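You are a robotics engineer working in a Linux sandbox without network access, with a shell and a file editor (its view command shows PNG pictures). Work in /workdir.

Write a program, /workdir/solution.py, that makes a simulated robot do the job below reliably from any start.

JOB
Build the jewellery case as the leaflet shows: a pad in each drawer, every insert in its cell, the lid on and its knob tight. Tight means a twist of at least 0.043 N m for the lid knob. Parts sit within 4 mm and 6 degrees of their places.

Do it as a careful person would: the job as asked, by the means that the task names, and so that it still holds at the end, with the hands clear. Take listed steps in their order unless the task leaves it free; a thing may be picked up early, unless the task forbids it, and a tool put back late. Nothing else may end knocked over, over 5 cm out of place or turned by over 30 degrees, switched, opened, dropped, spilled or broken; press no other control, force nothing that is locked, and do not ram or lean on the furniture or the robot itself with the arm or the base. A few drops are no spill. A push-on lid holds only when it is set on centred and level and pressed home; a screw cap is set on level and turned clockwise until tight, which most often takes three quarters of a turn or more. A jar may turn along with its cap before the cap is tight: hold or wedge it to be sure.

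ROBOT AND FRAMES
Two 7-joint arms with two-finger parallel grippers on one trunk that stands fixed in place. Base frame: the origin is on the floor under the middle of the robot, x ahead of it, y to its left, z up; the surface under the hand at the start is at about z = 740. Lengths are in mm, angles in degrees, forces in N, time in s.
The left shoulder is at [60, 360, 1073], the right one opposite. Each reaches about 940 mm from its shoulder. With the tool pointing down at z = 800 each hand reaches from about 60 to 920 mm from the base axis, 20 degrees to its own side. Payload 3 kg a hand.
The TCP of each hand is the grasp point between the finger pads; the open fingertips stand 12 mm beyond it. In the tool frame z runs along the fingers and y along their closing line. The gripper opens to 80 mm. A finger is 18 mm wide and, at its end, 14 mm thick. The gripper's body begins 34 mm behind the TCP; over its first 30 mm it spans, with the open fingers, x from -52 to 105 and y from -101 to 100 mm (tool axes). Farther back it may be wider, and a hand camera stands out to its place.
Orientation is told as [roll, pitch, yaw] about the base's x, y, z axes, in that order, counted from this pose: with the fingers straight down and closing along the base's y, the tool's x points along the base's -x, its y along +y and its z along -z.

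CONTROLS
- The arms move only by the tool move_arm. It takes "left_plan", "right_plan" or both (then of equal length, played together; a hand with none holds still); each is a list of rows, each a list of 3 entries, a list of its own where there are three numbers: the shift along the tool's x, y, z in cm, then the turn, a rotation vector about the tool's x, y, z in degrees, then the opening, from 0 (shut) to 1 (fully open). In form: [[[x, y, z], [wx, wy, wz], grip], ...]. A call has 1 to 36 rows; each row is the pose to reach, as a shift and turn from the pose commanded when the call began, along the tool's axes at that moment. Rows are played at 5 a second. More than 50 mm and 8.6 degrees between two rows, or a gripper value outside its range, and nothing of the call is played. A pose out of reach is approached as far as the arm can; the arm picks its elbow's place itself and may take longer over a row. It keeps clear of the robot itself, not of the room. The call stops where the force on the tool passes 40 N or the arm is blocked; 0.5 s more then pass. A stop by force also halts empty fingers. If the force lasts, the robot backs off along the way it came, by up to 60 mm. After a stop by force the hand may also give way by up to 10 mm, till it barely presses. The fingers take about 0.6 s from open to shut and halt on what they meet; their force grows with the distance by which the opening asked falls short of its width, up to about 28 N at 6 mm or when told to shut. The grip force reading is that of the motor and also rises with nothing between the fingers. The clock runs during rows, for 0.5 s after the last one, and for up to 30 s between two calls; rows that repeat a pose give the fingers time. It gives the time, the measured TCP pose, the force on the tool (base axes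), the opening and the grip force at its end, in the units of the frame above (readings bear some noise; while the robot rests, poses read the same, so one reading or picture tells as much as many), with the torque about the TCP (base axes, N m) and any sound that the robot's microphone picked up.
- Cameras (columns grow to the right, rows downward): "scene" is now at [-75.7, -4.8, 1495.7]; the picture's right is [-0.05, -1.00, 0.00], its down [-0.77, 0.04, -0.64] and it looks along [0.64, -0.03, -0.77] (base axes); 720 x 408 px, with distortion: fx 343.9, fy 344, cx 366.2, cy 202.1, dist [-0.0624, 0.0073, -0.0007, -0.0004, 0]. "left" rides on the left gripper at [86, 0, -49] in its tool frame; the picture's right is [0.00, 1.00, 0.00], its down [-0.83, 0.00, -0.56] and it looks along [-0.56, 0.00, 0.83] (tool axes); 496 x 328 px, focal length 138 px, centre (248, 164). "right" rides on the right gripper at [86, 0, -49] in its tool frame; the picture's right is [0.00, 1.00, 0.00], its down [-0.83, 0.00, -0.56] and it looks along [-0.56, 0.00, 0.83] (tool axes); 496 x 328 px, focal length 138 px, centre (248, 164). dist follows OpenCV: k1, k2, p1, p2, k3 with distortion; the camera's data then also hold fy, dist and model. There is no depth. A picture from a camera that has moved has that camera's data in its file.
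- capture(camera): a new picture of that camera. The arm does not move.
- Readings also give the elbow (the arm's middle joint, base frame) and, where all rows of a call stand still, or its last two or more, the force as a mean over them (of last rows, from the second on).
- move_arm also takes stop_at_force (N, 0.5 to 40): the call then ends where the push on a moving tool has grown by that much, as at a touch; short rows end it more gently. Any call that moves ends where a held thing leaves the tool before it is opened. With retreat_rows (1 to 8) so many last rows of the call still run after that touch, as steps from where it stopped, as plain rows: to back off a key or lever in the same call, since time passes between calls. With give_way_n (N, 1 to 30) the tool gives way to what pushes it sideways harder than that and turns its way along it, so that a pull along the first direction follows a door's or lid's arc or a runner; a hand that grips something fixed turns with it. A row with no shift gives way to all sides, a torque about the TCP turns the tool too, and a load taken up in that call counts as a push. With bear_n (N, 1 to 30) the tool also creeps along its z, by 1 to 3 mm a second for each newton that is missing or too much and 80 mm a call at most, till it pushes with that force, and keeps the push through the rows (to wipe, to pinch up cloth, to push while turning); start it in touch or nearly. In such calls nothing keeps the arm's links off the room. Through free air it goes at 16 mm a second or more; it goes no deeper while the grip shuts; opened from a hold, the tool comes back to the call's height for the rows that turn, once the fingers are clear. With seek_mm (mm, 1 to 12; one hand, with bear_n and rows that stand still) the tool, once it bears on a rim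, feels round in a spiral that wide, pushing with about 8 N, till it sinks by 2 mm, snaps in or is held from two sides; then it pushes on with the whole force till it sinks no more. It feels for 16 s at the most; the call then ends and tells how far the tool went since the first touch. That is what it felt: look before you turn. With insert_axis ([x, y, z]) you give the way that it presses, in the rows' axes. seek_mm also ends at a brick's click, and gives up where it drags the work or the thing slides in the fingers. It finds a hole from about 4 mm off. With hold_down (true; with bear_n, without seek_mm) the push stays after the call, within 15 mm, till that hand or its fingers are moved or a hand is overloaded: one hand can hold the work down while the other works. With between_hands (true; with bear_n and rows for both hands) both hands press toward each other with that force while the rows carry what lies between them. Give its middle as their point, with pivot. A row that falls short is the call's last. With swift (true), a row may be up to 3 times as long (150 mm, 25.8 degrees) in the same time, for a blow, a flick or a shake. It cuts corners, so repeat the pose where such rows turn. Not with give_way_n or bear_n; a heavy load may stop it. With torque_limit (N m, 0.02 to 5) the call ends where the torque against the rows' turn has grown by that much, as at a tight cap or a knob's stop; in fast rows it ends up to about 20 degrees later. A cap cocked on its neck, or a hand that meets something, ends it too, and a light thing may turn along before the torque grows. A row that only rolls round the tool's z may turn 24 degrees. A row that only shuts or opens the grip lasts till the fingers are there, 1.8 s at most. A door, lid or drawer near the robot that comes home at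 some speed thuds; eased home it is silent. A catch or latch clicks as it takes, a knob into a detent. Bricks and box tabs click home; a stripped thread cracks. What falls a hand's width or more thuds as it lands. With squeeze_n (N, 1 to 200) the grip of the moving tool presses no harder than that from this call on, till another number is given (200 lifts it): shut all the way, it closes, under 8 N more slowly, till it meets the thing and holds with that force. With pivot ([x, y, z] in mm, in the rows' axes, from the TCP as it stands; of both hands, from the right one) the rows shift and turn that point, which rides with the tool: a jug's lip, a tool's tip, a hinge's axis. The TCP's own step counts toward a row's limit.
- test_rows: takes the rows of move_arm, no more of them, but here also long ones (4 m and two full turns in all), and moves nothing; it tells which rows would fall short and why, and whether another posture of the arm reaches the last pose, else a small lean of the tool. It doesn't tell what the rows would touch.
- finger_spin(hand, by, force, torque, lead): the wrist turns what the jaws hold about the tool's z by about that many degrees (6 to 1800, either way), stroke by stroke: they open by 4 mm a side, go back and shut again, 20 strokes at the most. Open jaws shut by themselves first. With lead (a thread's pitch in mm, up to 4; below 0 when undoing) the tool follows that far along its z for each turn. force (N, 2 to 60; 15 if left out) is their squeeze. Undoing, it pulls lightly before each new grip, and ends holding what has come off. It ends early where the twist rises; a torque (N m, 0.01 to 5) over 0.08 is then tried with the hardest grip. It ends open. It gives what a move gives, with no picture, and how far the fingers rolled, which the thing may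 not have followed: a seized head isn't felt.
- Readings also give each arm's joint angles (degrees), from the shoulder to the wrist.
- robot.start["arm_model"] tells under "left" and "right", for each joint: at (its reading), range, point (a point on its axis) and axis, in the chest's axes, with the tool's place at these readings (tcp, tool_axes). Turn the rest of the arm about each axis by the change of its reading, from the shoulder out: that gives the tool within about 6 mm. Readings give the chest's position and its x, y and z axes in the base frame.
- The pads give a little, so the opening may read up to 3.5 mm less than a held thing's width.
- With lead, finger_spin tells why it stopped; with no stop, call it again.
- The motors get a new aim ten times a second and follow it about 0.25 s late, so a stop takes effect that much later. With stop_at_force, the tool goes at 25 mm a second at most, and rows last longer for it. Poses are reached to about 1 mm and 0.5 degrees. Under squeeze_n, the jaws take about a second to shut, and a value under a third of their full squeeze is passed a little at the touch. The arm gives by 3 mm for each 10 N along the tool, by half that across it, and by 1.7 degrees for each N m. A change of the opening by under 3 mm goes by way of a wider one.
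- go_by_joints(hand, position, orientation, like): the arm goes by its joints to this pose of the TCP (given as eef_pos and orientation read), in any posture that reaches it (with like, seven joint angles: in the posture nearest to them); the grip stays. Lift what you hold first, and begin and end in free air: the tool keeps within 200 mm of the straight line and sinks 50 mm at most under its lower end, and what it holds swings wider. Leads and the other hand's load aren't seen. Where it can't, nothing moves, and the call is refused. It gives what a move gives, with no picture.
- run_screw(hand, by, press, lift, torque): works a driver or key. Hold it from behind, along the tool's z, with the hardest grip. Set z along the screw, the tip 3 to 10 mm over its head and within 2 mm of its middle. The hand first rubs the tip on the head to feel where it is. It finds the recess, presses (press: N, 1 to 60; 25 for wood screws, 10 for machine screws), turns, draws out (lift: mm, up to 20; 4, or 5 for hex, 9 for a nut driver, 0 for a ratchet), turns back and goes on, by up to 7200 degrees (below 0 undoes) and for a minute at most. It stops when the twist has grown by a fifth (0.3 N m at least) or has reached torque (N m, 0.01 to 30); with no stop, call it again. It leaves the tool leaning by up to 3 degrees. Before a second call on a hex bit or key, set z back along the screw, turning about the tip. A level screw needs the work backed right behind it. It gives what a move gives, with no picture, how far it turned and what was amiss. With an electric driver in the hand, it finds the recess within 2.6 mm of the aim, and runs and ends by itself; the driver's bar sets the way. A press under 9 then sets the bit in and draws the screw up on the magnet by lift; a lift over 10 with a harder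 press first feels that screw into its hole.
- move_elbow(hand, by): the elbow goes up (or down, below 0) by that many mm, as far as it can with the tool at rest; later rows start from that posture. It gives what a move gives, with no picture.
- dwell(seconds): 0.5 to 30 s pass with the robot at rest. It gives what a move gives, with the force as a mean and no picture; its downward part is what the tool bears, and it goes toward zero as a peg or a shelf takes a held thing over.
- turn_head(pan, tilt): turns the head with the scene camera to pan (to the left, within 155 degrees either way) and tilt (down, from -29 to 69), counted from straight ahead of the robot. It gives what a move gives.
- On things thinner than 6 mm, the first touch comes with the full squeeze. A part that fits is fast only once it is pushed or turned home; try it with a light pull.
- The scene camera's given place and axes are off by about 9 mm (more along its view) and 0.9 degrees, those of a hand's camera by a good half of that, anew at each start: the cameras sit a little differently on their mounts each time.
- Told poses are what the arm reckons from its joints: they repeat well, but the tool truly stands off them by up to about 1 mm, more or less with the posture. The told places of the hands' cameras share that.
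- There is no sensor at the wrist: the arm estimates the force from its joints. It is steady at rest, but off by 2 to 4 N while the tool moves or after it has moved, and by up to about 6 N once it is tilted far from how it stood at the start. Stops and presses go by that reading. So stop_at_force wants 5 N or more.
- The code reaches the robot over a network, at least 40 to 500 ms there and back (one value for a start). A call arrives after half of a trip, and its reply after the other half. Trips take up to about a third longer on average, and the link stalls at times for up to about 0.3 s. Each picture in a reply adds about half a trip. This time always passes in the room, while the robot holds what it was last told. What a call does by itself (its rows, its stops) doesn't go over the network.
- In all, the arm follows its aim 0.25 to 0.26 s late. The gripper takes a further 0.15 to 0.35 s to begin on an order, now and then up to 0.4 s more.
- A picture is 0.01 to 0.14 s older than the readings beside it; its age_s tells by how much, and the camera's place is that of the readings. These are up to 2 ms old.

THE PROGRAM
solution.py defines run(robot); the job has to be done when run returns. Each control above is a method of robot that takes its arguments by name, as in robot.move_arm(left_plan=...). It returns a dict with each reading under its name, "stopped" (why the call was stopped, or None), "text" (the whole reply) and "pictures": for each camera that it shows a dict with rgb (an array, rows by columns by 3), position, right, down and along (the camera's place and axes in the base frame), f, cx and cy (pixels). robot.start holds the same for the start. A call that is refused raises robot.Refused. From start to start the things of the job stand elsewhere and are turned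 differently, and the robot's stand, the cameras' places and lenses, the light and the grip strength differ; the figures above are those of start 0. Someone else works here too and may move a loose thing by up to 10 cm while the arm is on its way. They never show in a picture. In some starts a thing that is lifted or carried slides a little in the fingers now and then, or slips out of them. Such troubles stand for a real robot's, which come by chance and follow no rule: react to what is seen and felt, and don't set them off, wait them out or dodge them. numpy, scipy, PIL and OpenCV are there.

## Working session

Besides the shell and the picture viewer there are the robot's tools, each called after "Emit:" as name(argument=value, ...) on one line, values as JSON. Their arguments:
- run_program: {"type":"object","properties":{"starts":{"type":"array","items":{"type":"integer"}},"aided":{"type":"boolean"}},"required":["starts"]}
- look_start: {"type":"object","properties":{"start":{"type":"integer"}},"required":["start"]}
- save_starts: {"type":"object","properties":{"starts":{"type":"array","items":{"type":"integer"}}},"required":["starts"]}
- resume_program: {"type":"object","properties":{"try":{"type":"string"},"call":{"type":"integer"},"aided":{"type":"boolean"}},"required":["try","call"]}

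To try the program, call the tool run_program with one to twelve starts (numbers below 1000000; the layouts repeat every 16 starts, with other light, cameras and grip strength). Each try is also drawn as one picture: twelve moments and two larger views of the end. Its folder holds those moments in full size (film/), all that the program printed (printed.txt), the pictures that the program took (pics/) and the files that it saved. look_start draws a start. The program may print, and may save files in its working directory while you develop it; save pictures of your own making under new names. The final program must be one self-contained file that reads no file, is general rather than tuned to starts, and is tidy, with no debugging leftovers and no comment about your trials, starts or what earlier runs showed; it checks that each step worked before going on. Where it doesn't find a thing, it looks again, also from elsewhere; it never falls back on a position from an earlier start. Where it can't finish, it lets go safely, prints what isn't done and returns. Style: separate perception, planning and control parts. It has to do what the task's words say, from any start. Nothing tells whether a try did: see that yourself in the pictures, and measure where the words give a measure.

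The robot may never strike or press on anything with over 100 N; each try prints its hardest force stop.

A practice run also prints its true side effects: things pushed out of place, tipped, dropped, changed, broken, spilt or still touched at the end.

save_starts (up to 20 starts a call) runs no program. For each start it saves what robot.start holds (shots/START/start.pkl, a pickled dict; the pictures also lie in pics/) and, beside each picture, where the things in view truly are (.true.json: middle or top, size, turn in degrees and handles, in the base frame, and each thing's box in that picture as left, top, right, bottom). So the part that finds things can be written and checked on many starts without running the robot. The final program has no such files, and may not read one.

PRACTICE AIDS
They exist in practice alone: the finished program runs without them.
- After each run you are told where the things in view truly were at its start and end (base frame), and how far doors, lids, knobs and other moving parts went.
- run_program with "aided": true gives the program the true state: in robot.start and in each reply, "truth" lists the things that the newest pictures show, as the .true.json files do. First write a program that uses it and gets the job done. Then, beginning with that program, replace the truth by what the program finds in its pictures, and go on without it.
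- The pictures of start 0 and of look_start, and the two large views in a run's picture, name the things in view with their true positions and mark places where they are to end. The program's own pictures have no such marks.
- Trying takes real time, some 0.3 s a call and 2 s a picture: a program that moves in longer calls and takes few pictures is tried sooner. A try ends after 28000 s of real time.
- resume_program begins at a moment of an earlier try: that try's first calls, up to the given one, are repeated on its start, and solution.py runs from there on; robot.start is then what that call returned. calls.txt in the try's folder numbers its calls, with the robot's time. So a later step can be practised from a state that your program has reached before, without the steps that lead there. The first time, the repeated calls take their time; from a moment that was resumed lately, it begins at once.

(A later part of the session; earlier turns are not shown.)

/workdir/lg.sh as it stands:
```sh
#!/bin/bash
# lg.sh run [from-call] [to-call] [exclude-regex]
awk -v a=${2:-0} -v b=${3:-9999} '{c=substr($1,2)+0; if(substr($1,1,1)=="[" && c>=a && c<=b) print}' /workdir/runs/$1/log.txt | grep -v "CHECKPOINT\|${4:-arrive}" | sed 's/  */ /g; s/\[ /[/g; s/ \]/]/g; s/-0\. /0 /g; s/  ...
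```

```bash
cd /workdir && cat src/10_geometry.py src/20_models.py src/40_reach.py src/50_arm.py
```

```text
"""Builds the jewellery case of the leaflet with two arms and their hand cameras.

The file has five parts: geometry, the models of the parts, perception (finding and measuring
things in pictures), planning (grasps, free places, reach) and control (moves and the job's steps).
Lengths are in mm. A pose is a 4 x 4 matrix; a part's origin is the middle of its underside.
"""
import collections
import contextlib
import itertools

import cv2
import numpy as np
from scipy import ndimage
from scipy.spatial import ConvexHull
from scipy.spatial.transform import Rotation

# ======================================================================================== geometry

TOOL_DOWN = np.diag([-1.0, 1.0, -1.0, 1.0])
UP = np.array([0.0, 0.0, 1.0])


def make_pose(position=(0, 0, 0), rotation=np.eye(3)):
    pose = np.eye(4)
    pose[:3, :3], pose[:3, 3] = rotation, position
    return pose


def shift(x=0.0, y=0.0, z=0.0):
    return make_pose((x, y, z))


def turn(x=0.0, y=0.0, z=0.0):
    """The pose of a rotation vector in degrees."""
    return make_pose(rotation=Rotation.from_rotvec(np.radians([x, y, z])).as_matrix())


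def standing(x, y, z, yaw):
    return shift(x, y, z) @ turn(z=yaw)


def inverse(pose):
    return make_pose(-pose[:3, :3].T @ pose[:3, 3], pose[:3, :3].T)


def apply(pose, points):
    return np.asarray(points, float) @ pose[:3, :3].T + pose[:3, 3]


def to_vector(pose):
    """Shift (mm) and rotation vector (degrees) of a pose, as six numbers."""
    return np.r_[pose[:3, 3], np.degrees(Rotation.from_matrix(pose[:3, :3]).as_rotvec())]


def from_vector(vector):
    return shift(*vector[:3]) @ turn(*vector[3:])


def yaw_of(pose):
    return float(np.degrees(np.arctan2(pose[1, 0], pose[0, 0])))


def tilt_of(pose):
    return float(np.degrees(np.arccos(np.clip(pose[2, 2], -1, 1))))


def wrap(angle, period=360.0):
    return (angle + period / 2) % period - period / 2


def gap(a, b):
    """Distance (mm) and angle (degrees) between two poses."""
    step = to_vector(inverse(a) @ b)
    return float(np.linalg.norm(step[:3])), float(np.linalg.norm(step[3:]))


def close(a, b, distance, angle):
    return bool(np.all(np.less(gap(a, b), (distance, angle))))


def between(a, b, share):
    return a @ from_vector(to_vector(inverse(a) @ b) * share)


def raised(pose, height):
    return shift(z=height) @ pose


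class Solid:
    """A convex body of one colour."""

    def __init__(self, vertices, colour):
        self.vertices, self.colour = np.asarray(vertices, float), colour
        self.planes = np.unique(ConvexHull(self.vertices).equations.round(6), axis=0)

    def depths(self, origin, rays):
        """How far along each ray the body begins; infinite where the ray misses it."""
        rate = rays @ self.planes[:, :3].T
        rate[np.abs(rate) < 1e-12] = 1e-12
        reach = -(self.planes[:, :3] @ origin + self.planes[:, 3]) / rate
        enter = np.where(rate < 0, reach, -np.inf).max(axis=1)
        leave = np.where(rate > 0, reach, np.inf).min(axis=1)
        return np.where((enter <= leave) & (enter > 0), enter, np.inf)


def span(extent):
    return (-extent / 2, extent / 2) if np.isscalar(extent) else extent


def box(x, y, z, colour):
    """A box; each extent is a pair of bounds or a width about zero."""
    return Solid(list(itertools.product(span(x), span(y), span(z))), colour)


def turned_body(profile, colour, sides=24):
    """A body of revolution about z from (radius, z) pairs."""
    angles = np.linspace(0, 2 * np.pi, sides, endpoint=False)
    return Solid([(r * np.cos(a), r * np.sin(a), z) for r, z in profile for a in angles], colour)


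def frame(outer, inner, z, colour):
    """Four walls between an outer and an inner rectangle."""
    (ox, oy), (ix, iy) = outer, inner
    return ([box(ox, sorted((s * iy / 2, s * oy / 2)), z, colour) for s in (-1, 1)]
            + [box(sorted((s * ix / 2, s * ox / 2)), iy, z, colour) for s in (-1, 1)])



def tool_pose(position, yaw, pitch=0.0):
    """The tool pointing down and turned by yaw; a positive pitch lifts the camera's side."""
    return make_pose(position) @ turn(z=yaw) @ turn(y=pitch) @ TOOL_DOWN


def way_up(tool):
    """The steepest direction in which open fingers come off what is between them."""
    direction = UP - tool[2, 1] * tool[:3, 1]
    return direction / np.linalg.norm(direction)


def tool_yaw(pose):
    axes = pose @ TOOL_DOWN
    return float(np.degrees(np.arctan2(axes[1, 0] - axes[0, 1], axes[0, 0] + axes[1, 1])))

# ========================================================================================== models

TABLE_Z = 740.0
TIP = 12.0              # the fingertips stand this far beyond the TCP
FULL_OPENING = 80.0


class Shape:
    """A kind of part: its solids, its main colour and the turns about z that leave it the same."""

    def __init__(self, name, solids, colour=None, symmetry=(0, 180)):
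        self.name, self.solids, self.colour, self.symmetry = name, solids, colour, symmetry
        self.vertices = np.concatenate([solid.vertices for solid in solids])
        self.size = np.ptp(self.vertices, axis=0)
        self.height, self.middle = self.size[2], np.array([0, 0, self.size[2] / 2])
        self.radius = np.linalg.norm(self.vertices[:, :2], axis=1).max()


class Thing:
    """A shape at a pose. A thing with a host (a drawer, the case, a hand) rides with it."""

    def __init__(self, shape, pose, host=None):
        self.shape, self.host, self.seat = shape, host, pose

    @property
    def pose(self):
        return self.seat if self.host is None else self.host.pose @ self.seat

    @pose.setter
    def pose(self, pose):
        self.seat = pose if self.host is None else inverse(self.host.pose) @ pose

    @property
    def position(self):
        return self.pose[:3, 3]

    @property
    def centre(self):
        return apply(self.pose, self.shape.middle)

    @property
    def carried(self):
        return self.host is not None and (self.host.shape.name == "hand" or self.host.carried)

    def ride(self, host):
        pose = self.pose
        self.host = host
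        self.pose = pose

    def rides(self, other):
        return self.host is not None and (self.host is other or self.host.rides(other))


CASE_SIZE = np.array([167.8, 109.8, 68.6])
TRAY_SIZE = CASE_SIZE[:2] - 12.0
TRAY_FLOOR, SLOT_X, SLOT_WIDTH = 38.6, 26.5, 4.0
BAY_FLOOR, BAY_PITCH = 3.0, 55.0
DRAWER_SIZE, DRAWER_FLOOR = np.array([50.4, 105.8, 28.8]), 2.0
LID_TOP, STUD_TOP, LID_SKIRT = 12.6, 21.5, 9.6
KNOB_HOME, THREAD_PITCH, THREAD_LENGTH = 13.0, 0.8, 3.1


def case_shape():
    length, width, height = CASE_SIZE
    x, y, lining = length / 2 - 3, width / 2 - 3, (TRAY_FLOOR, height - 0.9)
    solids = frame((length, width), (2 * x, 2 * y), (0, height), "red") + [box(2 * x, 2 * y, (0, TRAY_FLOOR), "cream")]
    near, far = SLOT_X - SLOT_WIDTH / 2, SLOT_X + SLOT_WIDTH / 2
    for side in (-1, 1):
        for piece in ((-x, -far), (-near, near), (far, x)):
            solids.append(box(piece, sorted((side * y, side * (y - 3))), lining, "cream"))
        for piece in ((3 - y, -SLOT_WIDTH / 2), (SLOT_WIDTH / 2, y - 3)):
            solids.append(box(sorted((side * x, side * (x - 3))), piece, lining, "cream"))
    return Shape("case", solids, "red", (0,))


def drawer_shape():
    width, length, height = DRAWER_SIZE
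    inner = (width - 3.5, length - 3.5)
    solids = frame((width, length), inner, (0, height), "red") + [box(*inner, (0, DRAWER_FLOOR), "grey")]
    solids += frame(inner, (inner[0] - 0.4, inner[1] - 0.4), (DRAWER_FLOOR, 16), "grey")
    for profile in ([(3, 0), (3, 6.8)], [(5.9, 6.8), (5.9, 10.7)]):
        handle = turned_body(profile, "wood", 16).vertices
        solids.append(Solid(apply(shift(0, -length / 2, 14.7) @ turn(x=90), handle), "wood"))
    return Shape("drawer", solids, "red", (0,))


def lid_shape():
    solids = frame((174, 117), (153.4, 96.4), (LID_TOP - 3, LID_TOP), "red")
    solids += frame((174, 117), (169, 112), (0, LID_TOP - 3), "red")
    solids += [turned_body([(7.6, 12.4), (7.6, 13.0)], "wood"),
               turned_body([(2.5, 13.0), (2.5, STUD_TOP - 2), (0.7, STUD_TOP)], "wood", 12)]
    return Shape("lid", solids, "red")


def knob_shape():
    solids = [turned_body([(6.9, 0), (6.9, 10.9)], "wood"),
              turned_body([(10.6, 10.9), (11.6, 11.9), (11.6, 21.9), (10.6, 22.9)], "wood")]
    return Shape("knob", solids, "wood", (0, 90, 180, 270))


def roll_shape():
    arc = [(7.25 * np.cos(a), 12.2 + 4.5 * np.sin(a)) for a in np.linspace(0, np.pi, 9)]
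    section = [(-7.25, 0), (7.25, 0)] + arc
    return Shape("ring roll", [Solid([(x, y, z) for x in span(48.1) for y, z in section], "dark")], "dark")


def pillow_shape():
    size, radius = np.array([48.6, 46.3, 25.8]), 7.3
    angles = np.linspace(0, np.pi / 2, 4)
    corner = np.array([(np.cos(e) * np.cos(a), np.cos(e) * np.sin(a), np.sin(e)) for e in angles for a in angles])
    vertices = np.concatenate([(size / 2 - radius + radius * corner) * signs
                               for signs in itertools.product((-1, 1), repeat=3)])
    return Shape("watch pillow", [Solid(np.unique(vertices.round(4), axis=0) + (0, 0, size[2] / 2), "pillow")], "pillow")


def hand_shape(opening):
    """The fingers and the gripper's body, a little larger than they are, in the tool frame."""
    outline = [(11, -2, 15), (11, 16, 15), (13, -2, -10), (13, 20, -10), (14, -2, -40), (14, 30, -40)]
    fingers = [Solid([(sign * x, side * (opening / 2 + y), z) for sign in (-1, 1) for x, y, z in outline], "hand")
               for side in (-1, 1)]
    return Shape("hand", fingers + [box((-52, 24), 210, (-100, -31), "hand")])


CASE, DRAWER, LID, KNOB = case_shape(), drawer_shape(), lid_shape(), knob_shape()
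ROLL, PILLOW = roll_shape(), pillow_shape()
PAD = Shape("drawer pad", [box(45.0, 100.4, (0, 15.7), "dark")], "dark")
STUD_PAD = Shape("stud pad", [box(47.9, 45.7, (0, 15.8), "blue")], "blue")
LONG_DIVIDER = Shape("long divider", [box(160.0, 2.4, (0, 28), "wood")], "wood")
SHORT_DIVIDER = Shape("short divider", [box(102.3, 2.4, (0, 28), "wood")], "wood")
DIVIDERS = (LONG_DIVIDER, SHORT_DIVIDER)
RACK = Shape("rack", [box(84.4, 94.7, (0, 15), "wood")], "wood", (0,))
RACK_SEATS = [(LONG_DIVIDER, shift(0, 32, 5)), (SHORT_DIVIDER, shift(0, 0, 5)), (SHORT_DIVIDER, shift(0, -32, 5))]
FULL_RACK = Shape("full rack", RACK.solids + [Solid(apply(seat, shape.vertices), "wood") for shape, seat in RACK_SEATS],
                  "wood", (0,))

# ======================================================================================== planning

LONGEST_STRETCH = 695.0


class Reach:
    """Which tool poses an arm can take, and the ways between them."""

    def __init__(self, start, name):
        model = start["arm_model"][name]
        self.shoulder = np.add(start["chest position"], model["point"][1])
        self.side = 1.0 if name == "left" else -1.0
        self.shoulder_sense = np.sign(model["axis"][0][2])
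        self.wrist_sense = -np.sign(np.dot(model["axis"][6], model["tool_axes"][2]))
        low, high = model["range"][6]
        self.wrist_middle, self.wrist_span = self.wrist_sense * (low + high) / 2, (high - low) / 2

    def bearing(self, pose):
        x, y = pose[:2, 3] - self.shoulder[:2]
        return np.degrees(np.arctan2(y, x))

    def wrist_turn(self, pose):
        """The last joint's angle, counted from the middle of its range."""
        return wrap(tool_yaw(pose) - self.bearing(pose) - self.wrist_middle)

    def posture(self, pose):
        """Rough joint angles for a pose with the elbow up."""
        wrist = self.wrist_sense * (self.wrist_turn(pose) + self.wrist_middle)
        return [float(self.shoulder_sense * self.bearing(pose)), 25.0, 0.0, 100.0, 0.0, 75.0, float(wrist)]

    def stretch(self, pose):
        """The distance from the shoulder to the wrist."""
        axis = pose[:3, 2]
        to_flange = pose[:3, 3] - 210 * axis - self.shoulder
        outward = to_flange - (to_flange @ axis) * axis
        return np.linalg.norm(to_flange - 88 * outward / np.linalg.norm(outward))

    def cost(self, pose):
        """Grows as the pose nears the arm's limits; infinite beyond them."""
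        sideways_lean = np.degrees(np.arcsin((turn(z=-self.bearing(pose)) @ pose)[1, 2]))
        wrist_room = self.wrist_span - abs(self.wrist_turn(pose)) - 1.3 * abs(sideways_lean)
        stretch = self.stretch(pose)
        if not 225 < stretch < LONGEST_STRETCH or wrist_room < 14:
            return np.inf
        return max(0.0, stretch - 620) / 60 + max(0.0, 35 - wrist_room) / 20

    def leg(self, start, goal, step=45.0):
        """Rows on a straight line that speed up and slow down gently, turning the way the wrist allows."""
        yaws = [self.wrist_turn(pose) + self.bearing(pose) + self.wrist_middle for pose in (start, goal)]
        ends = np.array([np.r_[to_vector(turn(z=-yaw) @ pose @ TOOL_DOWN)[3:5], yaw, pose[:3, 3]]
                         for yaw, pose in zip(yaws, (start, goal))])
        change = ends[1] - ends[0]
        count = int(np.ceil(max(np.linalg.norm(change[3:]) / step, np.linalg.norm(change[:3]) / 7.5, 1)))
        speeds = np.convolve(np.ones(count), np.ones(min(count, 3)))
        states = ends[0] + np.cumsum(speeds)[:, None] / speeds.sum() * change
        return [standing(*state[3:], state[2]) @ turn(*state[:2]) @ TOOL_DOWN for state in states]

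# ========================================================================================= control


class Setback(Exception):
    """A step didn't work, and the job goes on from how things are."""


class Stuck(Exception):
    """The job can't go on."""


class Arm:
    """One arm with its gripper and its camera."""

    def __init__(self, robot, name, bench):
        self.robot, self.name, self.bench = robot, name, bench
        self.reach = Reach(robot.start, name)
        self.tool = Thing(hand_shape(FULL_OPENING), np.eye(4))
        self.read(robot.start)
        self.aim, self.grip = self.pose, min(self.opening, FULL_OPENING)
        self.camera = Camera(robot.start["pictures"][name], self.pose)
        self.load, self.grasp, self.held_opening, self.parked = None, None, 0.0, False

    def read(self, reply):
        angles = Rotation.from_euler("xyz", reply[self.name + "_orientation"], degrees=True)
        self.pose = self.tool.pose = make_pose(reply[self.name + "_eef_pos"], angles.as_matrix()) @ TOOL_DOWN
        self.opening, self.joints = reply[self.name + "_opening"], reply[self.name + "_joint angles"]
        self.force = np.array(reply[self.name + "_wrist_force"], float)
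        self.reply = reply

    def send(self, poses, **options):
        """One call with a row for each pose. True if the last one was reached without a stop."""
        steps = [to_vector(inverse(self.aim) @ pose) for pose in poses]
        rows = [[(step[:3] / 10).tolist(), step[3:].tolist(), self.grip / FULL_OPENING] for step in steps]
        self.read(self.robot.move_arm(**{self.name + "_plan": rows}, **options))
        distance, angle = gap(poses[-1], self.pose)
        reached = not self.reply["stopped"] and distance < 6 and angle < 3
        self.aim = poses[-1] if reached and "bear_n" not in options else self.pose
        return reached

    def play(self, poses, grip=None, **options):
        """Plays rows through the poses. True if the last one was reached without a stop."""
        self.grip = self.grip if grip is None else float(np.clip(grip, 0, FULL_OPENING))
        reached = True
        while poses and reached:
            count = next((k + 1 for k, pose in enumerate(poses[:36]) if gap(self.aim, pose)[1] > 130), 36)
            reached, poses = self.send(poses[:count], **options), poses[count:]
        if self.load is not None:
            self.check_load()
        return reached

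    def check_load(self):
        if "left the tool" in (self.reply["stopped"] or ""):
            self.send([self.aim] * 8)
        if self.opening < max(self.held_opening / 2, self.held_opening - 12):
            note("DROPPED", self.load, self.load.position, self.opening)
            self.bench.lost, self.load = self.load, None
            self.bench.lost.ride(None)
            raise Setback(f"the {self.bench.lost.shape.name} slipped out of the fingers")

    @property
    def wound_up(self):
        """Whether the elbow has swung far round from the top."""
        return abs(self.joints[2]) > 60 and abs(self.joints[1]) > 10

    def unwind(self):
        """Brings the elbow back to the top. The tool swings on the way, so it must be in free air."""
        angles = Rotation.from_matrix((self.aim @ TOOL_DOWN)[:3, :3]).as_euler("xyz", degrees=True)
        try:
            self.read(self.robot.go_by_joints(hand=self.name, position=self.aim[:3, 3].tolist(), orientation=angles.tolist(),
                                              like=self.reach.posture(self.aim)))
        except self.robot.Refused as why:
            note("refused", why)
            self.read(self.robot.move_elbow(hand=self.name, by=200))
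        self.aim = self.pose
        note("unwound", self.name, self.joints)

    def go(self, *goals, grip=None, step=45.0, rest=0, **options):
        """Straight legs through the goals, with so many still rows at the end."""
        poses = [self.aim]
        for goal in goals:
            poses += self.reach.leg(poses[-1], goal, step)
        return self.play(poses[1:] + [poses[-1]] * rest, grip, **options)

    def arrive(self, goal, run_up, points, tries=5):
        """Comes to the goal by way of the run-up, and again with a corrected aim while the joints'
        friction leaves the points (in the tool frame) off to the side."""
        aim, direction = goal, run_up / np.linalg.norm(run_up)
        for _ in range(tries):
            if not self.go(make_pose(run_up) @ aim, aim, step=10, rest=3):
                return False
            error = apply(self.pose, points) - apply(goal, points)
            note("arrive", np.abs(error).max(axis=0))
            if np.abs(error - np.outer(error @ direction, direction)).max() < 0.35:
                break
            aim = aim @ between(np.eye(4), inverse(self.pose) @ goal, 0.8)
        return True

    def feel(self, move, force=7.0, step=3.0):
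        """Shifts the tool, stopping at a touch. Returns by how much it fell short."""
        start, length = self.aim, np.linalg.norm(move)
        before, count = self.pose[:3, 3], int(np.ceil(length / step))
        self.play([make_pose(move * k / count) @ start for k in range(1, count + 1)], stop_at_force=force)
        note("feel", move, self.pose[:3, 3] - before, self.force, bool(self.reply["stopped"]))
        return length - (self.pose[:3, 3] - before) @ move / length

    def press(self, force, **options):
        """Bears straight down with that force."""
        down = self.aim[:3, :3].T @ -UP
        self.play([self.aim] * 8, bear_n=force, insert_axis=down.tolist(), **options)
        note("press", force, options, self.pose[:3, 3], self.force, _told(self.reply))

    def spin(self, degrees, torque):
        """Turns what is between the fingers clockwise and lets go of it. True if the twist rose to the torque."""
        self.read(self.robot.finger_spin(hand=self.name, by=degrees, force=15, torque=torque, lead=THREAD_PITCH))
        self.aim, self.grip = self.pose, self.opening
        note("spin", self.pose[:3, 3], self.reply["stopped"], _told(self.reply))
        return "twist" in self.reply["text"]

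    def set_grip(self, opening, squeeze=200):
        self.play([self.aim], opening, squeeze_n=squeeze)

    def take(self, thing, grasp):
        """Shuts the fingers on a thing. False, with the fingers open again, if they don't find its width."""
        self.set_grip(0, PINCH if thing.shape in DIVIDERS and grasp.width > 10 else SQUEEZE.get(thing.shape, 200))
        if thing.shape is PILLOW:
            self.play([self.aim] * 6)
        note("grip", thing, self.opening, grasp.width, self.reply[self.name + "_gripper_force"])
        least = grasp.width / 2 if thing.shape is PILLOW else max(grasp.width - 4, 0.4)
        if not least < self.opening < grasp.width + 2:
            self.set_grip(max(grasp.opening, self.opening + 5))
            return False
        offset = to_vector(inverse(grasp.on(thing)) @ self.pose) * (1, 0, 1, 0, 1, 0)
        thing.host, thing.seat = self.tool, inverse(grasp.pose @ from_vector(offset))
        self.load, self.grasp, self.held_opening = thing, grasp, self.opening
        return True

    def let_go(self, host, seat, play=7.0):
        """Opens the fingers by so much and leaves the load at its seat in the host, or on the table."""
        self.load.host, self.load.seat, self.load = host, seat, None
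        self.set_grip(self.grasp.width + play)

    def look(self):
        picture = self.robot.capture(camera=self.name)["pictures"][self.name]
        return View(picture, self.camera, self.pose, self.opening, self.bench)
```

```bash
cd /workdir && sed -n 272,352p src/42_plan.py; cat dev/debug.py dev/force.py dev/e7.py dev/lib.py; cat tmp/ov.py
```

```text
Plan = collections.namedtuple("Plan", "cost arm thing grasp goal")
MEETING = (540, 0, 900)      # where one hand passes a divider to the other
LANE = Shape("lane", [box(224, (-195, -50), (0, 1), "none")])
CASE_ROOM = Shape("room round the case", [box(*(CASE_SIZE[:2] + 50), (0, 1), "none")])


def in_lane(points):
    """Whether points of the case's frame lie where the drawers go in."""
    return (np.abs(points[..., 0]) < 108) & (points[..., 1] < 0) & (points[..., 1] > -195)


def cheapest(plans):
    return min(plans, key=lambda plan: plan.cost, default=None)


class Planner:
    """Chooses the arm, the grasp and, where things must make room, free places for them."""

    def __init__(self, bench, arms):
        self.bench, self.arms = bench, arms

    @staticmethod
    def pose_cost(arm, tool, grasp, space, least=1.4):
        cost = arm.reach.cost(tool)
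        return cost + space.cost(apply(tool, grasp.points), least) if cost < np.inf else cost

    def picks(self, thing, grasps, space=None):
        """The ways to pick a thing up, as plans without a goal."""
        space = space or Space(self.bench, [thing.host or thing])
        plans = [Plan(grasp.cost + self.pose_cost(arm, grasp.on(thing), grasp, space, least_clearance(thing.shape)), arm, thing, grasp, None)
                 for grasp in grasps for arm in self.arms]
        return sorted((plan for plan in plans if plan.cost < np.inf), key=lambda plan: plan.cost)

    def deliver(self, place, picks, space):
        """The best of the picks, completed by the seat in which it can put the thing, or None."""
        best = None
        for pick, seat in itertools.product(picks, place.seats()):
            if best is not None and pick.cost >= best.cost:
                break
            poses = place.way(pick.grasp, seat) + [shift(y=-DRAWER_SIZE[1] - 45) @ seat] * (place.shape is DRAWER)
            cost = pick.cost + max(self.pose_cost(pick.arm, place.host.pose @ pose @ pick.grasp.pose, pick.grasp, space) for pose in poses)
            if cost < (np.inf if best is None else best.cost):
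                best = pick._replace(cost=cost, goal=seat)
        return best

    def direct(self, thing, place):
        """The best way to take a thing to its place in one go (a drawer: first to its threshold), or None."""
        if not place.is_ready_for(thing):
            return self.put_down(self.picks(thing, MOVING_GRASPS[DRAWER]), place.threshold(), Space(self.bench, [thing]))
        picks = self.picks(thing, FITTING_GRASPS[thing.shape])
        return self.deliver(place, picks, Space(self.bench, [thing, place.host])) if picks else None

    def serving_cost(self, place):
        """How hard it is for the better arm to put a part in that place."""
        picks = [Plan(0, arm, None, grasp, None) for arm in self.arms for grasp in FITTING_GRASPS[place.shape]]
        plan = self.deliver(place, picks, Space(self.bench, [place.host]))
        return plan.cost if plan else np.inf

    def put_down(self, picks, pose, space):
        """The best of the picks with which the thing can be stood at a pose, or None."""
        costs = [self.pose_cost(pick.arm, pose @ pick.grasp.pose, pick.grasp, space, least_clearance(pick.thing.shape)) for pick in picks]
        plans = [pick._replace(cost=pick.cost + cost, goal=pose) for pick, cost in zip(picks, costs)]
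        return cheapest(plan for plan in plans if plan.cost < np.inf)

    def free_spots(self, thing, reserved, wanted=40):
        """Poses on the table that leave room round the thing, the roomy and near ones first."""
        taken = np.zeros(WHOLE_TABLE.x.shape, np.uint8)
        for other in self.bench.things + reserved:
            if other is not thing and not other.rides(thing):
                WHOLE_TABLE.paint(taken, apply(other.pose, other.shape.vertices))
        room = np.minimum(ndimage.distance_transform_edt(taken == 0) * WHOLE_TABLE.cell, self.bench.ground.room)
        centres = np.c_[WHOLE_TABLE.x[::6, ::6].ravel(), WHOLE_TABLE.y[::6, ::6].ravel()]
        centres = centres[room[WHOLE_TABLE.cells(centres)] > thing.shape.size[:2].min() / 2 + 8]
        spots = []
        for yaw in range(0, 360, 30):
            outline = apply(turn(z=yaw), base_points(thing.shape))[:, :2]
            least = room[WHOLE_TABLE.cells(centres[:, None] + outline)].min(axis=1)
            costs = (wanted - least.clip(0, wanted)) / 8 + np.linalg.norm(centres - thing.position[:2], axis=1) / 200
            spots += [(cost, x, y, yaw) for cost, (x, y) in zip(costs[least > 10], centres[least > 10])]


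# ---- development only
import pickle, os, sys, types, io, time, traceback
np.set_printoptions(precision=2, suppress=True, linewidth=200)
_S = dict(calls=0, t=0, looks=0, bench=None)
_log = open("log.txt", "w")
_SHAPES = {s.name: s for s in (CASE, LID, KNOB, FULL_RACK, DRAWER, PAD, ROLL, STUD_PAD, PILLOW, RACK, LONG_DIVIDER, SHORT_DIVIDER)}


def _fmt(a):
    if isinstance(a, Thing): return a.shape.name
    if isinstance(a, View): return "v%d" % getattr(a, "n", -1)
    if isinstance(a, (float, np.floating)): return "%.2f" % a
    if isinstance(a, (tuple, list)): return "(" + ",".join(_fmt(b) for b in a) + ")"
    return str(a)


def _told(reply):
    return [l[:230] for l in reply["text"].split("\n") if l and not l.startswith(("left_", "right_", "chest", "head", "t:"))]


def note(*a):
    _log.write("[%d %.0f] " % (_S["calls"], _S["t"]) + " ".join(_fmt(b) for b in a) + "\n"); _log.flush()
    if isinstance(a[-1], View) and hasattr(a[-1], "n"):
        pickle.dump([(t.shape.name, t.pose) for t in _S["bench"].things], open("look%03d.after" % a[-1].n, "wb"))


class _Proxy:
    def __init__(self, robot): self._r, self.start, self.Refused = robot, robot.start, robot.Refused
    def __getattr__(self, name):
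        def call(**kw):
            reply = getattr(self._r, name)(**kw)
            _S["calls"] += 1; _S["t"] = reply.get("t", _S["t"]); _S["reply"] = reply
            if reply.get("stopped") and name != "finger_spin" and "stop_at_force" not in kw: note("STOPPED", reply["stopped"])
            extra = [l for l in reply["text"].split("\n") if l.lower().startswith(("sound", "heard", "micro"))]
            if extra: note("SOUND", *extra)
            return reply
        return call


_look = Arm.look
def _dev_look(self):
    view = _look(self); view.n = _S["looks"]; _S["looks"] += 1
    things = [(t.shape.name, t.pose) for t in _S["bench"].things]
    note("JOINTS", self.name, [int(j) for j in self.joints])
    pickle.dump(dict(pic=_S["reply"]["pictures"][self.name], pose=self.pose, op=self.opening, arm=self.name, cam=dict(self.camera.__dict__),
                     things=things, hosts=[None if t.host is None else _S['bench'].things.index(t.host) if t.host in _S['bench'].things else -1 for t in _S['bench'].things], call=_S["calls"], truth=_S["reply"].get("truth")), open("look%03d.pkl" % view.n, "wb"))
    truth = _S["reply"].get("truth")
    if truth and self.load is not None:
        t = self.load; mid = apply(t.pose, (t.shape.vertices.min(axis=0) + t.shape.vertices.max(axis=0)) / 2)
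        items = truth["things"] if isinstance(truth, dict) else truth
        best = min((i for i in items if "centre" in i), key=lambda i: np.linalg.norm(mid - i["centre"]))
        if np.linalg.norm(mid - best["centre"]) < 25:
            note("TRUE", best["name"], "tool-axes", (best["centre"] - mid) @ self.pose[:3, :3], "yaw", wrap(best.get("yaw", 0) - yaw_of(t.pose), 90), "tilt", best.get("tilt"))
    return view
Arm.look = _dev_look


class _P(pickle.Pickler):
    def persistent_id(self, o):
        if isinstance(o, _Proxy): return "robot"
        if isinstance(o, type) and o.__name__ == "Refused": return "robot"
        if isinstance(o, Shape) and o.name in _SHAPES: return o.name
        if isinstance(o, type) and globals().get(o.__name__) is o and o.__module__ == __name__: return "class " + o.__name__


def checkpoint(builder):
    note("CHECKPOINT")
    for arm in builder.arms: arm.reply = {k: v for k, v in arm.reply.items() if k != "pictures"}
    _P(open("state%d.pkl" % _S["calls"], "wb")).dump((builder, _S["calls"], _S["looks"]))


def run(robot):
    robot = _Proxy(robot)
    if "arm_model" not in robot.start or robot.start["t"] > 0:
        class U(pickle.Unpickler):
            def persistent_load(self, i): return robot if i == "robot" else globals()[i[6:]] if i.startswith("class ") else _SHAPES[i]
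        builder, _S["calls"], _S["looks"] = U(open("/workdir/runs/" + RESUME + ".pkl", "rb")).load()
    else:
        builder = Builder(robot)
    _S["bench"] = builder.bench
    t0 = time.process_time()
    try:
        builder.refusal = robot.Refused; builder.__dict__.setdefault("pressed", set())
        globals().get("experiment", Builder.build)(builder)
    except Exception:
        note("EXC", traceback.format_exc()[-900:]); print(traceback.format_exc().strip().split("\n")[-1][-100:])
    if "experiment" not in globals(): builder.withdraw()
    note("cpu", time.process_time() - t0)

FORCE, LATE = {}, 0.3
_rng = np.random.default_rng(int(time.time() * 1000) % 100000 + os.getpid())
_move, _step, _once = Handler.move, Builder.step, set()
Builder.step = lambda self, place: (_S.__setitem__('place', id(place)), _step(self, place))[1]
def _dev_move(self, arm, goal, grip=None, rest=0):
    if arm.load is not None and gap(arm.aim, goal)[0] > 60 and self.bench.lost is None and (_S.get('place'), arm.load.shape) not in _once and _rng.random() < FORCE.get(arm.load.shape.name, 0):
        _once.add((_S.get('place'), arm.load.shape))
        rows = self.planner.carriage(arm, goal); n = len(rows)
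        k = int(_rng.integers(max(3, n - 12), n)) if _rng.random() < LATE else int(_rng.integers(3, max(4, n - 6)))
        rows = rows + [rows[-1]] * 4
        if k > 28: arm.play(rows[:k - 20]); rows = rows[k - 20:]; k = 20
        steps = [to_vector(inverse(arm.aim) @ pose) for pose in rows[:k + 5]]
        plan = [[(s[:3] / 10).tolist(), s[3:].tolist(), 0 if i < k else min(1, (arm.grasp.width + 14) / 80)] for i, s in enumerate(steps)]
        note("FORCED", arm.load, k, n, (rows[k + 1] @ arm.load.seat)[:3, 3])
        arm.read(arm.robot.move_arm(**{arm.name + "_plan": plan})); arm.aim = arm.pose; arm.grip = arm.opening
        opening, arm.opening = arm.opening, 0.0
        try: arm.check_load()
        finally: arm.opening = opening
    return _move(self, arm, goal, grip, rest)
Handler.move = _dev_move

import copy
FORCE.update({"drawer pad": 0.3, "drawer": 0.25, "long divider": 0.15, "short divider": 0.15, "ring roll": 0.45, "stud pad": 0.5, "watch pillow": 0.5, "lid": 0.5, "knob": 0.8, "case": 0.3}); LATE = 0.15
def experiment(b):
    for _ in range(4):
        try:
            b.build(); break
        except Stuck as why:
            note("STUCK", why); print("stuck:", why)
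            thing, b.bench.lost = b.bench.lost, None
            if not b.places or thing is None or thing.shape in (CASE, DRAWER, LID): break
            next(p for p in b.open_places() if p.shape is thing.shape).part = thing
            thing.ride(Thing(KNOB, np.eye(4)))
    b.withdraw()
_fl = Handler.find_lost
def _dev_find(self):
    try: _fl(self)
    finally:
        t = self.bench.lost; tr = _S["reply"].get("truth") or []; tr = tr["things"] if isinstance(tr, dict) else tr
        c = [i for i in tr if "centre" in i and t.shape.name in i["name"]]
        best = min(c, key=lambda i: np.linalg.norm(t.centre - i["centre"]), default=None)
        note("FOUND", t, t.centre, tilt_of(t.pose), "true", best and (best["centre"], best["tilt"]))
Handler.find_lost = _dev_find
import sys,time,glob,json,pickle,os
for f in sorted(glob.glob('/workdir/src/*.py')): exec(compile(open(f).read(),f,'exec'))
exec(open('/workdir/dev/vis.py').read())
def rd(r,n):
    return make_pose(r[n+'_eef_pos'],Rotation.from_euler('xyz',r[n+'_orientation'],degrees=True).as_matrix())@TOOL_DOWN
def survey(s,run='006'):
    d=pickle.load(open(glob.glob(f'/workdir/runs/{run}*_start{s}/survey.pkl')[0],'rb')); st=d['start']
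    cams={n:Camera(st['pictures'][n],rd(st,n)) for n in('left','right')}
    vs=[]
    for v in sorted(d['views'],key=lambda v:abs(tool_yaw(v['pose']))+abs(v['pose'][1,3])/100):
        w=View(v['pic'],cams[v['arm']],v['pose'],v['op'],Bench()); w.raw=v; vs.append(w)
    return vs,cams,st
def truth(s):
    return json.load(open(glob.glob(f'/workdir/shots/{s%16}/pics/*scene.true.json')[0]))['things']
SH={x.name:x for x in(CASE,LID,KNOB,FULL_RACK,DRAWER,PAD,ROLL,STUD_PAD,PILLOW,RACK,LONG_DIVIDER,SHORT_DIVIDER)}
def solved(s):
    vs,cams,st=survey(s); a,b=pickle.load(open(f'/workdir/tmp/found{s}.pkl','rb'))
    for n in cams: cams[n].mount=b[n]
    return vs,cams,st,[Thing(SH[n],p) for n,p in a]
def g8(a,lo=0,hi=1): return cv2.cvtColor((soft(a,lo,hi)*255).astype(np.uint8)[::-1,::-1].copy(),cv2.COLOR_GRAY2BGR)
def note(*a): pass
class FakeArm:
    def __init__(s,st,n): s.name=n; s.reach=Reach(st,n)
def bench(s):
    a,g,st=pickle.load(open(f'/workdir/tmp/bench{s}.pkl','rb')); th=[Thing(SH[n],p) for n,p,h in a]
    for t,(n,p,h) in zip(th,a): t.host=None if h is None else th[h]
    G=Ground.__new__(Ground); G.__dict__=g
    return Bench(th,G),st
def look(run,n,after=False):
    d=pickle.load(open(f'/workdir/runs/{run}/look{n:03d}.pkl','rb'))
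    c=Camera.__new__(Camera); c.__dict__=d['cam']
    th=pickle.load(open(f'/workdir/runs/{run}/look{n:03d}.after','rb')) if after else d['things']
    th=[Thing(SH[a],p) for a,p in th]; tool=Thing(hand_shape(80),d['pose'])
    for k,h in enumerate(d.get('hosts',())):
        if h is not None: th[k].ride(tool if h<0 else th[h])
    b=Bench(th,ground(run)); v=View(d['pic'],c,d['pose'],d['op'],b); v.raw=d; v.bench=b
    return v,th
def raw(v,sc=1): return cv2.resize(np.asarray(v.raw['pic']['rgb'])[:,:,2::-1].copy(),None,fx=sc,fy=sc,interpolation=cv2.INTER_CUBIC)
def survey2(run,n=10):
    "fresh (uncalibrated) survey views of a run"
    cams={}; vs=[]
    for k in range(n):
        d=pickle.load(open(f'/workdir/runs/{run}/look{k:03d}.pkl','rb'))
        if d['arm'] not in cams:
            c=Camera.__new__(Camera); c.told_mount=c.mount=d['cam']['told_mount']; c.table_colour=None; cams[d['arm']]=c
        v=View(d['pic'],cams[d['arm']],d['pose'],d['op'],Bench()); v.raw=d; vs.append(v)
    return vs,cams

class _U(pickle.Unpickler):
    def persistent_load(self,i): return None if i=='robot' else globals()[i[6:]] if i.startswith('class ') else SH[i]
def state(run,call=None):
    fs=sorted(glob.glob(f'/workdir/runs/{run}/state*.pkl'),key=lambda f:int(f.split('state')[1][:-4]))
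    return _U(open(fs[0] if call is None else f'/workdir/runs/{run}/state{call}.pkl','rb')).load()[0]
_G={}
def ground(run):
    if run not in _G:
        try: _G[run]=state(run).bench.ground
        except Exception: _G[run]=None
    return _G[run]
def _told(r): return ''
def checkpoint(b): pass
exec(open('/workdir/dev/lib.py').read())
# ov.py cols run:n[:names] ...
ims=[]
for a in sys.argv[2:]:
    run,n,*names=a.split(':')
    v,th=look(run,int(n),os.path.exists(f'/workdir/runs/{run}/look{int(n):03d}.after'))
    if names:
        near=[t for t in th if np.linalg.norm(t.position[:2]-v.tool[:2,3])<200]
        sel=[min([t for t in th if t.shape.name.startswith(k.replace('_',' ').rstrip('.')) and (not k.endswith('.') or t.shape.name==k[:-1])],key=lambda t:np.linalg.norm(t.position-v.tool[:3,3])) for k in names[0].split(',')]
        ims.append(overlay(v,sel,near,2,False)[:560,96:896] if not os.environ.get("Z") else overlay(v,sel,near,5,True))
    else: ims.append(raw(v,2)[:560,96:896])
c=int(sys.argv[1]); w=min(800,1920//c); sheet(ims,'/workdir/tmp/o.png',c,w,int(w*.7))
```

```bash
cd /workdir && ./sm.sh 021
```

```text
== 021_start32 38 grips
 36 drawer: [53 z14 t0 true d5 z15 t0]
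 79 case: [96 z34 t0]
 223 drawer: [240 z14 t0 true d0 z10 t0]
 328 long divider: [345 z14 t12] <345 STUCK the fallen long divider can't be t>
 548 lid: [565 z59 t34 ?] turn [592 z10 t0 ?]
 622 knob: [639 z11 t180 ?] turn [691 z11 t180 ?] turn [719 z9 t64 ?] turn [747 z11 t0 ?]
== 021_start33 8 grips
 <31 pick failed> <138 SETBACK the case has moved> [157 z14 t0 true d4 z15 t0] <157 STUCK the drawer can't be moved>
== 021_start34 36 grips
 <30 pick failed>
 61 drawer pad: [78 z7 t0]
 238 drawer: [255 z14 t0 true d1 z10 t0]
 428 stud pad: [480 z75 t3 true d124 z8 t0] turn [507 z7 t0 true d309 z8 t0]
 533 stud pad: [550 z7 t0]
 646 knob: [663 z11 t0 ?]
== 021_start35 35 grips
 100 drawer pad: [117 z7 t0] <280 STOPPED stopped in row 33 (left hand): t>
 281 REAL short divider: [298 z1 t90] <298 STUCK the fallen short divider can't be >
 396 stud pad: [413 z7 t0 true d292 z8 t0]
 467 watch pillow: [484 z12 t0 true d1 z13 t180]
 569 knob: [586 z11 t0 ?]
== 021_start36 2 grips
 <29 pick failed>
 38 case: [105 z75 t0 true d59 z59 t15] <105 STUCK the case is nowhere to be seen>
== 021_start37 39 grips
 31 drawer pad: [48 z7 t0]
 65 case: [82 z34 t0]
 148 drawer pad: [165 z7 t0]
 192 drawer: [209 z14 t0 true d0 z10 t0]
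 453 stud pad: [470 z7 t0 true d235 z8 t0]
 497 stud pad: [514 z7 t0]
 576 watch pillow: [593 z12 t0]
 654 knob: [671 z11 t0 ?]
== 021_start38 32 grips
 29 case: [46 z34 t0]
 209 drawer: [226 z14 t0 true d0 z10 t0]
 358 ring roll: [375 z8 t0] <403 STOPPED stopped in row 7 (right hand): t> <403 travel failed (26.62,64.65) (12.20,36.50>
 404 REAL ring roll: [421 z8 t0]
 440 ring roll: [457 z8 t0]
 510 stud pad: [527 z7 t0]
 558 watch pillow: [575 z75 t13 true d104 z24 t140] turn <582 pick failed -0.24> [600 z64 t16 true d104 z24 t140] <608 STOPPED stopped in row 7 (right hand): t> <608 travel failed (16.04,0.32) (24.50,7.90,0> <610 pick failed> <614 STOPPED stopped in row 7 (right hand): t> <614 travel failed (16.63,1.11) (24.30,7.20,1> <616 pick failed> <621 pick failed> <626 pick failed> <631 pick failed> <636 pick failed> <641 pick 
== 021_start39 42 grips
 39 case: [56 z34 t0]
 136 drawer pad: [153 z7 t0]
 366 ring roll: [383 z8 t0]
 502 stud pad: [519 z7 t0 true d98 z47 t0]
 561 watch pillow: [620 z81 t0] turn [648 z12 t0]
 685 watch pillow: [702 z61 t90 true d8 z63 t40] turn [730 z12 t0 ?]
== 021_start40 40 grips
 99 drawer pad: [116 z7 t0]
 340 ring roll: [357 z8 t0]
 424 stud pad: [441 z7 t0]
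 481 stud pad: [498 z7 t0]
 527 watch pillow: [560 z62 t88]
 565 excess watch pillow 14.02 [583 z62 t90] turn [613 z12 t0]
 643 watch pillow: [660 z12 t0]
 735 knob: [752 z86 t1 ?] turn <763 SETBACK something is in the knob's way> <767 SETBACK something is in the knob's way> <771 SETBACK something is in the knob's way> <775 SETBACK something is in the knob's way> <779 SETBACK something is in the knob's way> <783 SETBACK something is in the knob's way> <787 SETBACK something is in the knob's way> <791 SETBACK something is in the knob's way> <795 SETBACK something is in 
== 021_start41 23 grips
 158 drawer: [175 z14 t0 true d0 z10 t0]
 322 ring roll: [339 z8 t0]
 366 ring roll: [383 z8 t0] <383 STUCK the ring roll can't be moved>
== 021_start42 40 grips
 40 ring roll: [57 z8 t0]
 74 case: [91 z34 t0]
 101 drawer pad: [134 z29 t31] turn [161 z7 t0]
 187 drawer pad: [204 z7 t0] <454 pick failed>
 498 ring roll: [515 z16 t24] turn [542 z8 t0]
 591 stud pad: [608 z7 t0 true d269 z47 t0]
 637 watch pillow: [654 z12 t0]
 718 lid: [735 z10 t0 ?]
 768 knob: [785 z11 t0 ?]
== 021_start43 36 grips
 102 drawer pad: [119 z7 t0]
 144 drawer: [161 z14 t0 true d0 z10 t0]
 364 ring roll: [381 z48 t14 true d1 z47 t0]
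 386 excess ring roll 10.86 [404 z48 t90 true d1 z47 t0] <404 STUCK the fallen ring roll can't be take>
 456 stud pad: [473 z7 t0 true d240 z47 t0]
 540 watch pillow: [573 z70 t81 true d7 z81 t4] turn [665 z39 t25 true d10 z23 t90] turn <677 SETBACK something is in the watch pillow> <681 SETBACK something is in the watch pillow> <685 SETBACK something is in the watch pillow> <689 SETBACK something is in the watch pillow> <693 SETBACK something is in the watch pillow> <697 SETBACK something is in the watch pillow> [718 z23 t90] turn <726 travel failed (12.38,20.9
 807 lid: [824 z10 t0 ?]
```

```bash
cd /workdir && W=190 ./lg.sh 021_start33 95 160 "JOINTS\|arrive"; echo; W=260 ./lg.sh 021_start35 270 300 "arrive"; echo; W=260 ./lg.sh 021_start38 392 423 "arrive"
```

```text
96 standing drawer pad 1.00 [0.25 0.13 0 0 0 0.22] v21
98 feel [0.72 -1.22 -16.2] [0.6 -2. -16.7] [0.8 1.3 0.3] False
99 grip drawer pad 44.20 45.00 40.10
101 TRUE drawer pad tool-axes [0.66 0.25 0.64] yaw -0.10 tilt 0
101 measure drawer pad 0.51 [-0.01 0 0.71 0 -0.03 -0.] v22
101 measure drawer 0.76 [0.17 0.27 0 0 0 0.1] v22
107 feel [0 0 -11.7] [0.7 0.4 -11.5] [0.1 0.3 0.9] False
107 short 0.20
111 feel [0 0 -30.9] [0.4 0.4 -27.9] [-0.2 0.5 1.1] True
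111 excess drawer pad -0.00
112 fill a drawer in its bay (0.75,left,[428.24 -3.49 740.])
114 standing drawer 0.95 [0.75 -0.1 0 0 0 -0.16] v23
116 feel [1.57 0.21 -27.38] [1.5 0.2 -27.2] [-0.2 0.7 0.5] False
117 grip drawer 49.20 50.40 8.50
119 feel [0 0 -12.3] [0.1 0.5 -12.1] [-1. 0.7 3.6] False
121 fill a drawer in its bay (0.40,left,[701.9 207.21 740.])
123 standing case 0.85 [-0.19 0.08 0 0 0 -0.15] v24
123 search drawer ([701.36 205.48 740.])
126 standing drawer 0.77 [-0.52 1.35 0 0 0 0.51] v25
128 feel [1.1 0.93 -17.76] [1.6 0.7 -17.9] [0.9 0.3 -1.2] False
129 grip drawer 49.20 50.40 8.30
134 drawer in [0.58 -75.2 3.79] [0.6 1.4 0.4] None
138 standing case 0.02 [3.98 6.43 0 0 0 -11.23] v26
138 search case ([591.91 81.39 740.])
138 SETBACK the case has moved
140 standing case 0.78 [-0.35 -0.02 0 0 0 -0.16] v27
140 out inf
149 fallen 207.41 0.92 ([677.84 165.58 754.4],0.00)
157 fallen 312.82 0.94 ([677.41 165.65 754.4],0.00)
157 FOUND drawer [677.41 165.65 754.4] 0.00 true ((675.00,162.00,755.00),0)
157 fill a drawer in its bay (1.89,left,[677.41 165.65 740.])
157 aside drawer None
157 STUCK the drawer can't be moved
158 wound (-91.20,41.20,76.40,110.30,-44.30,65.90,-126.70)
159 unwound left (-31.00,13.60,5.50,113.20,-1.40,53.20,-153.90)
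159 cpu 82.60

270 feel [0 0 -40.22] [0.2 -0.5 -38.8] [-0.5 -1.5 3.5] False
270 short -1.58
272 fill a short divider (0.00,left,[595.19 447.29 745.])
274 JOINTS left (-1,33,35,109,-27,45,34)
274 standing case 0.96 [0.57 -0.48 0 0 0 -0.08] v53
276 JOINTS left (-36,26,26,122,-20,35,8)
276 measure rack 0.81 [-0.51 -0.21 0 0 0 -0.06] v54
276 measure short divider 1.00 [0. -0.17 0 0.02 0 -0.09] v54
278 feel [0.04 1.01 -22.5] [0.1 1.5 -22.3] [-0.2 -1.6 -0.2] False
279 grip short divider 1.60 2.40 41.40
280 STOPPED stopped in row 33 (left hand): the held thing left the tool; the commanded pose is now the measured one
281 DROPPED short divider [569.3 76.89 820.84] 0.00
281 SETBACK the short divider slipped out of the fingers
284 JOINTS left (1,15,32,122,-11,45,82)
286 JOINTS left (-12,29,49,109,-28,53,-23)
288 JOINTS left (-28,17,54,126,-19,45,-35)
290 JOINTS left (-27,43,64,105,-44,61,-134)
290 fallen 93.82 0.99 ([570.88 129.33 741.2],90.00)
292 JOINTS left (-34,41,59,122,-52,46,-125)
294 JOINTS left (-9,36,39,113,-33,42,-19)
296 JOINTS left (-16,30,40,122,-32,37,-22)
298 JOINTS left (2,24,20,124,-15,33,79)
298 fallen 120.01 0.97 ([570.96 129.29 741.2],90.00)
298 FOUND short divider [570.96 129.29 741.2] 90.00 true ((571.00,129.00,741.00),90)
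298 options 0 ()
298 STUCK the fallen short divider can't be taken hold of
298 fill a short divider (0.00,left,[596.73 415.11 745.])
300 JOINTS left (7,35,31,105,-24,46,37)
300 standing case 0.95 [0.05 0.15 0 0 0 0.05] v63

392 sideways [-0.01 -2. 0.] [-0.5 -2. 0.]
396 feel [0 0 -33.93] [0.2 0.1 -30.3] [-0.2 0.7 0.] True
396 excess ring roll 0.63
397 fill a ring roll None
397 aside ring roll (4.42,right,[640. -400.])
399 JOINTS right (-3,22,1,125,0,32,-114)
399 standing ring roll 1.00 [-1.64 0.23 0 0 0 0.58] v83
401 feel [-0.43 -0.86 -19.38] [-0.4 -0.9 -19.3] [-0.7 -1.2 0.] False
402 grip ring roll 14.30 14.50 33.40
403 STOPPED stopped in row 7 (right hand): the force on the tool passed its limit at 40 N (the readings are from after the stop); the commanded pose is now the measured one
403 travel failed (26.62,64.65) (12.20,36.50,-16.60,119.30,-12.00,24.00,-84.80) (right joints allow a turn about the tool's z of: [250.0, -150.0],stops so far: 1, the hardest at 40 N,stopped in row 7 (right hand): the force on the tool passed its limit at 40 N
404 DROPPED ring roll [640.91 -400.49 753.1] 0.00
404 SETBACK the ring roll slipped out of the fingers
407 JOINTS right (41,17,-42,122,15,46,64)
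409 JOINTS right (20,22,-22,110,11,49,-49)
411 JOINTS right (17,10,-25,126,6,43,-53)
413 JOINTS right (3,22,-9,107,4,49,-164)
413 fallen 51.57 1.00 ([643.49 -413.95 748.35],0.00)
415 JOINTS right (4,27,-8,123,7,29,-164)
417 JOINTS right (26,40,-28,105,28,40,-58)
419 JOINTS right (25,36,-29,114,28,36,-61)
421 JOINTS right (40,45,-49,113,49,44,36)
421 fallen 113.43 1.00 ([643.42 -413.78 748.35],0.00)
421 FOUND ring roll [643.42 -413.78 748.35] 0.00 true ((644.00,-415.00,748.00),0)
421 fill a ring roll None
421 aside ring roll (0.74,right,[640. -385.])
423 JOINTS right (39,42,-52,112,46,48,38)
423 standing ring roll 1.00 [-0.58 0.2 0 0 0 -0.1] v92
```

```bash
cd /workdir && python tmp/ov.py 2 021_start33:25:case,drawer. 021_start33:26:case,drawer. 021_start33:27:case,drawer. 021_start33:28:case,drawer. ; ls runs/021_start33 | grep -v look | head -30; grep -n "" runs/021_start33/calls.txt | sed -n 128,142p | cut -c1-200; cat runs/021_start33/printed.txt
```

```text
calls.txt
film
film.png
log.txt
pics
printed.txt
solution.py
state112.pkl
state121.pkl
state136.pkl
state138.pkl
state140.pkl
state157.pkl
state23.pkl
state32.pkl
state34.pkl
state43.pkl
state61.pkl
state82.pkl
state92.pkl
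128:128 278.6 s move_arm
129:129 280.4 s move_arm
130:130 281.2 s move_arm
131:131 285.6 s move_arm
132:132 288.2 s move_arm
133:133 289.8 s move_arm
134:134 293.5 s move_arm
135:135 294.7 s move_arm
136:136 295.5 s move_arm
137:137 297.5 s move_arm
138:138 297.6 s capture
139:139 299.9 s move_arm
140:140 300.1 s capture
141:141 301.2 s move_arm
142:142 304.4 s move_arm
stuck: the drawer can't be moved
```

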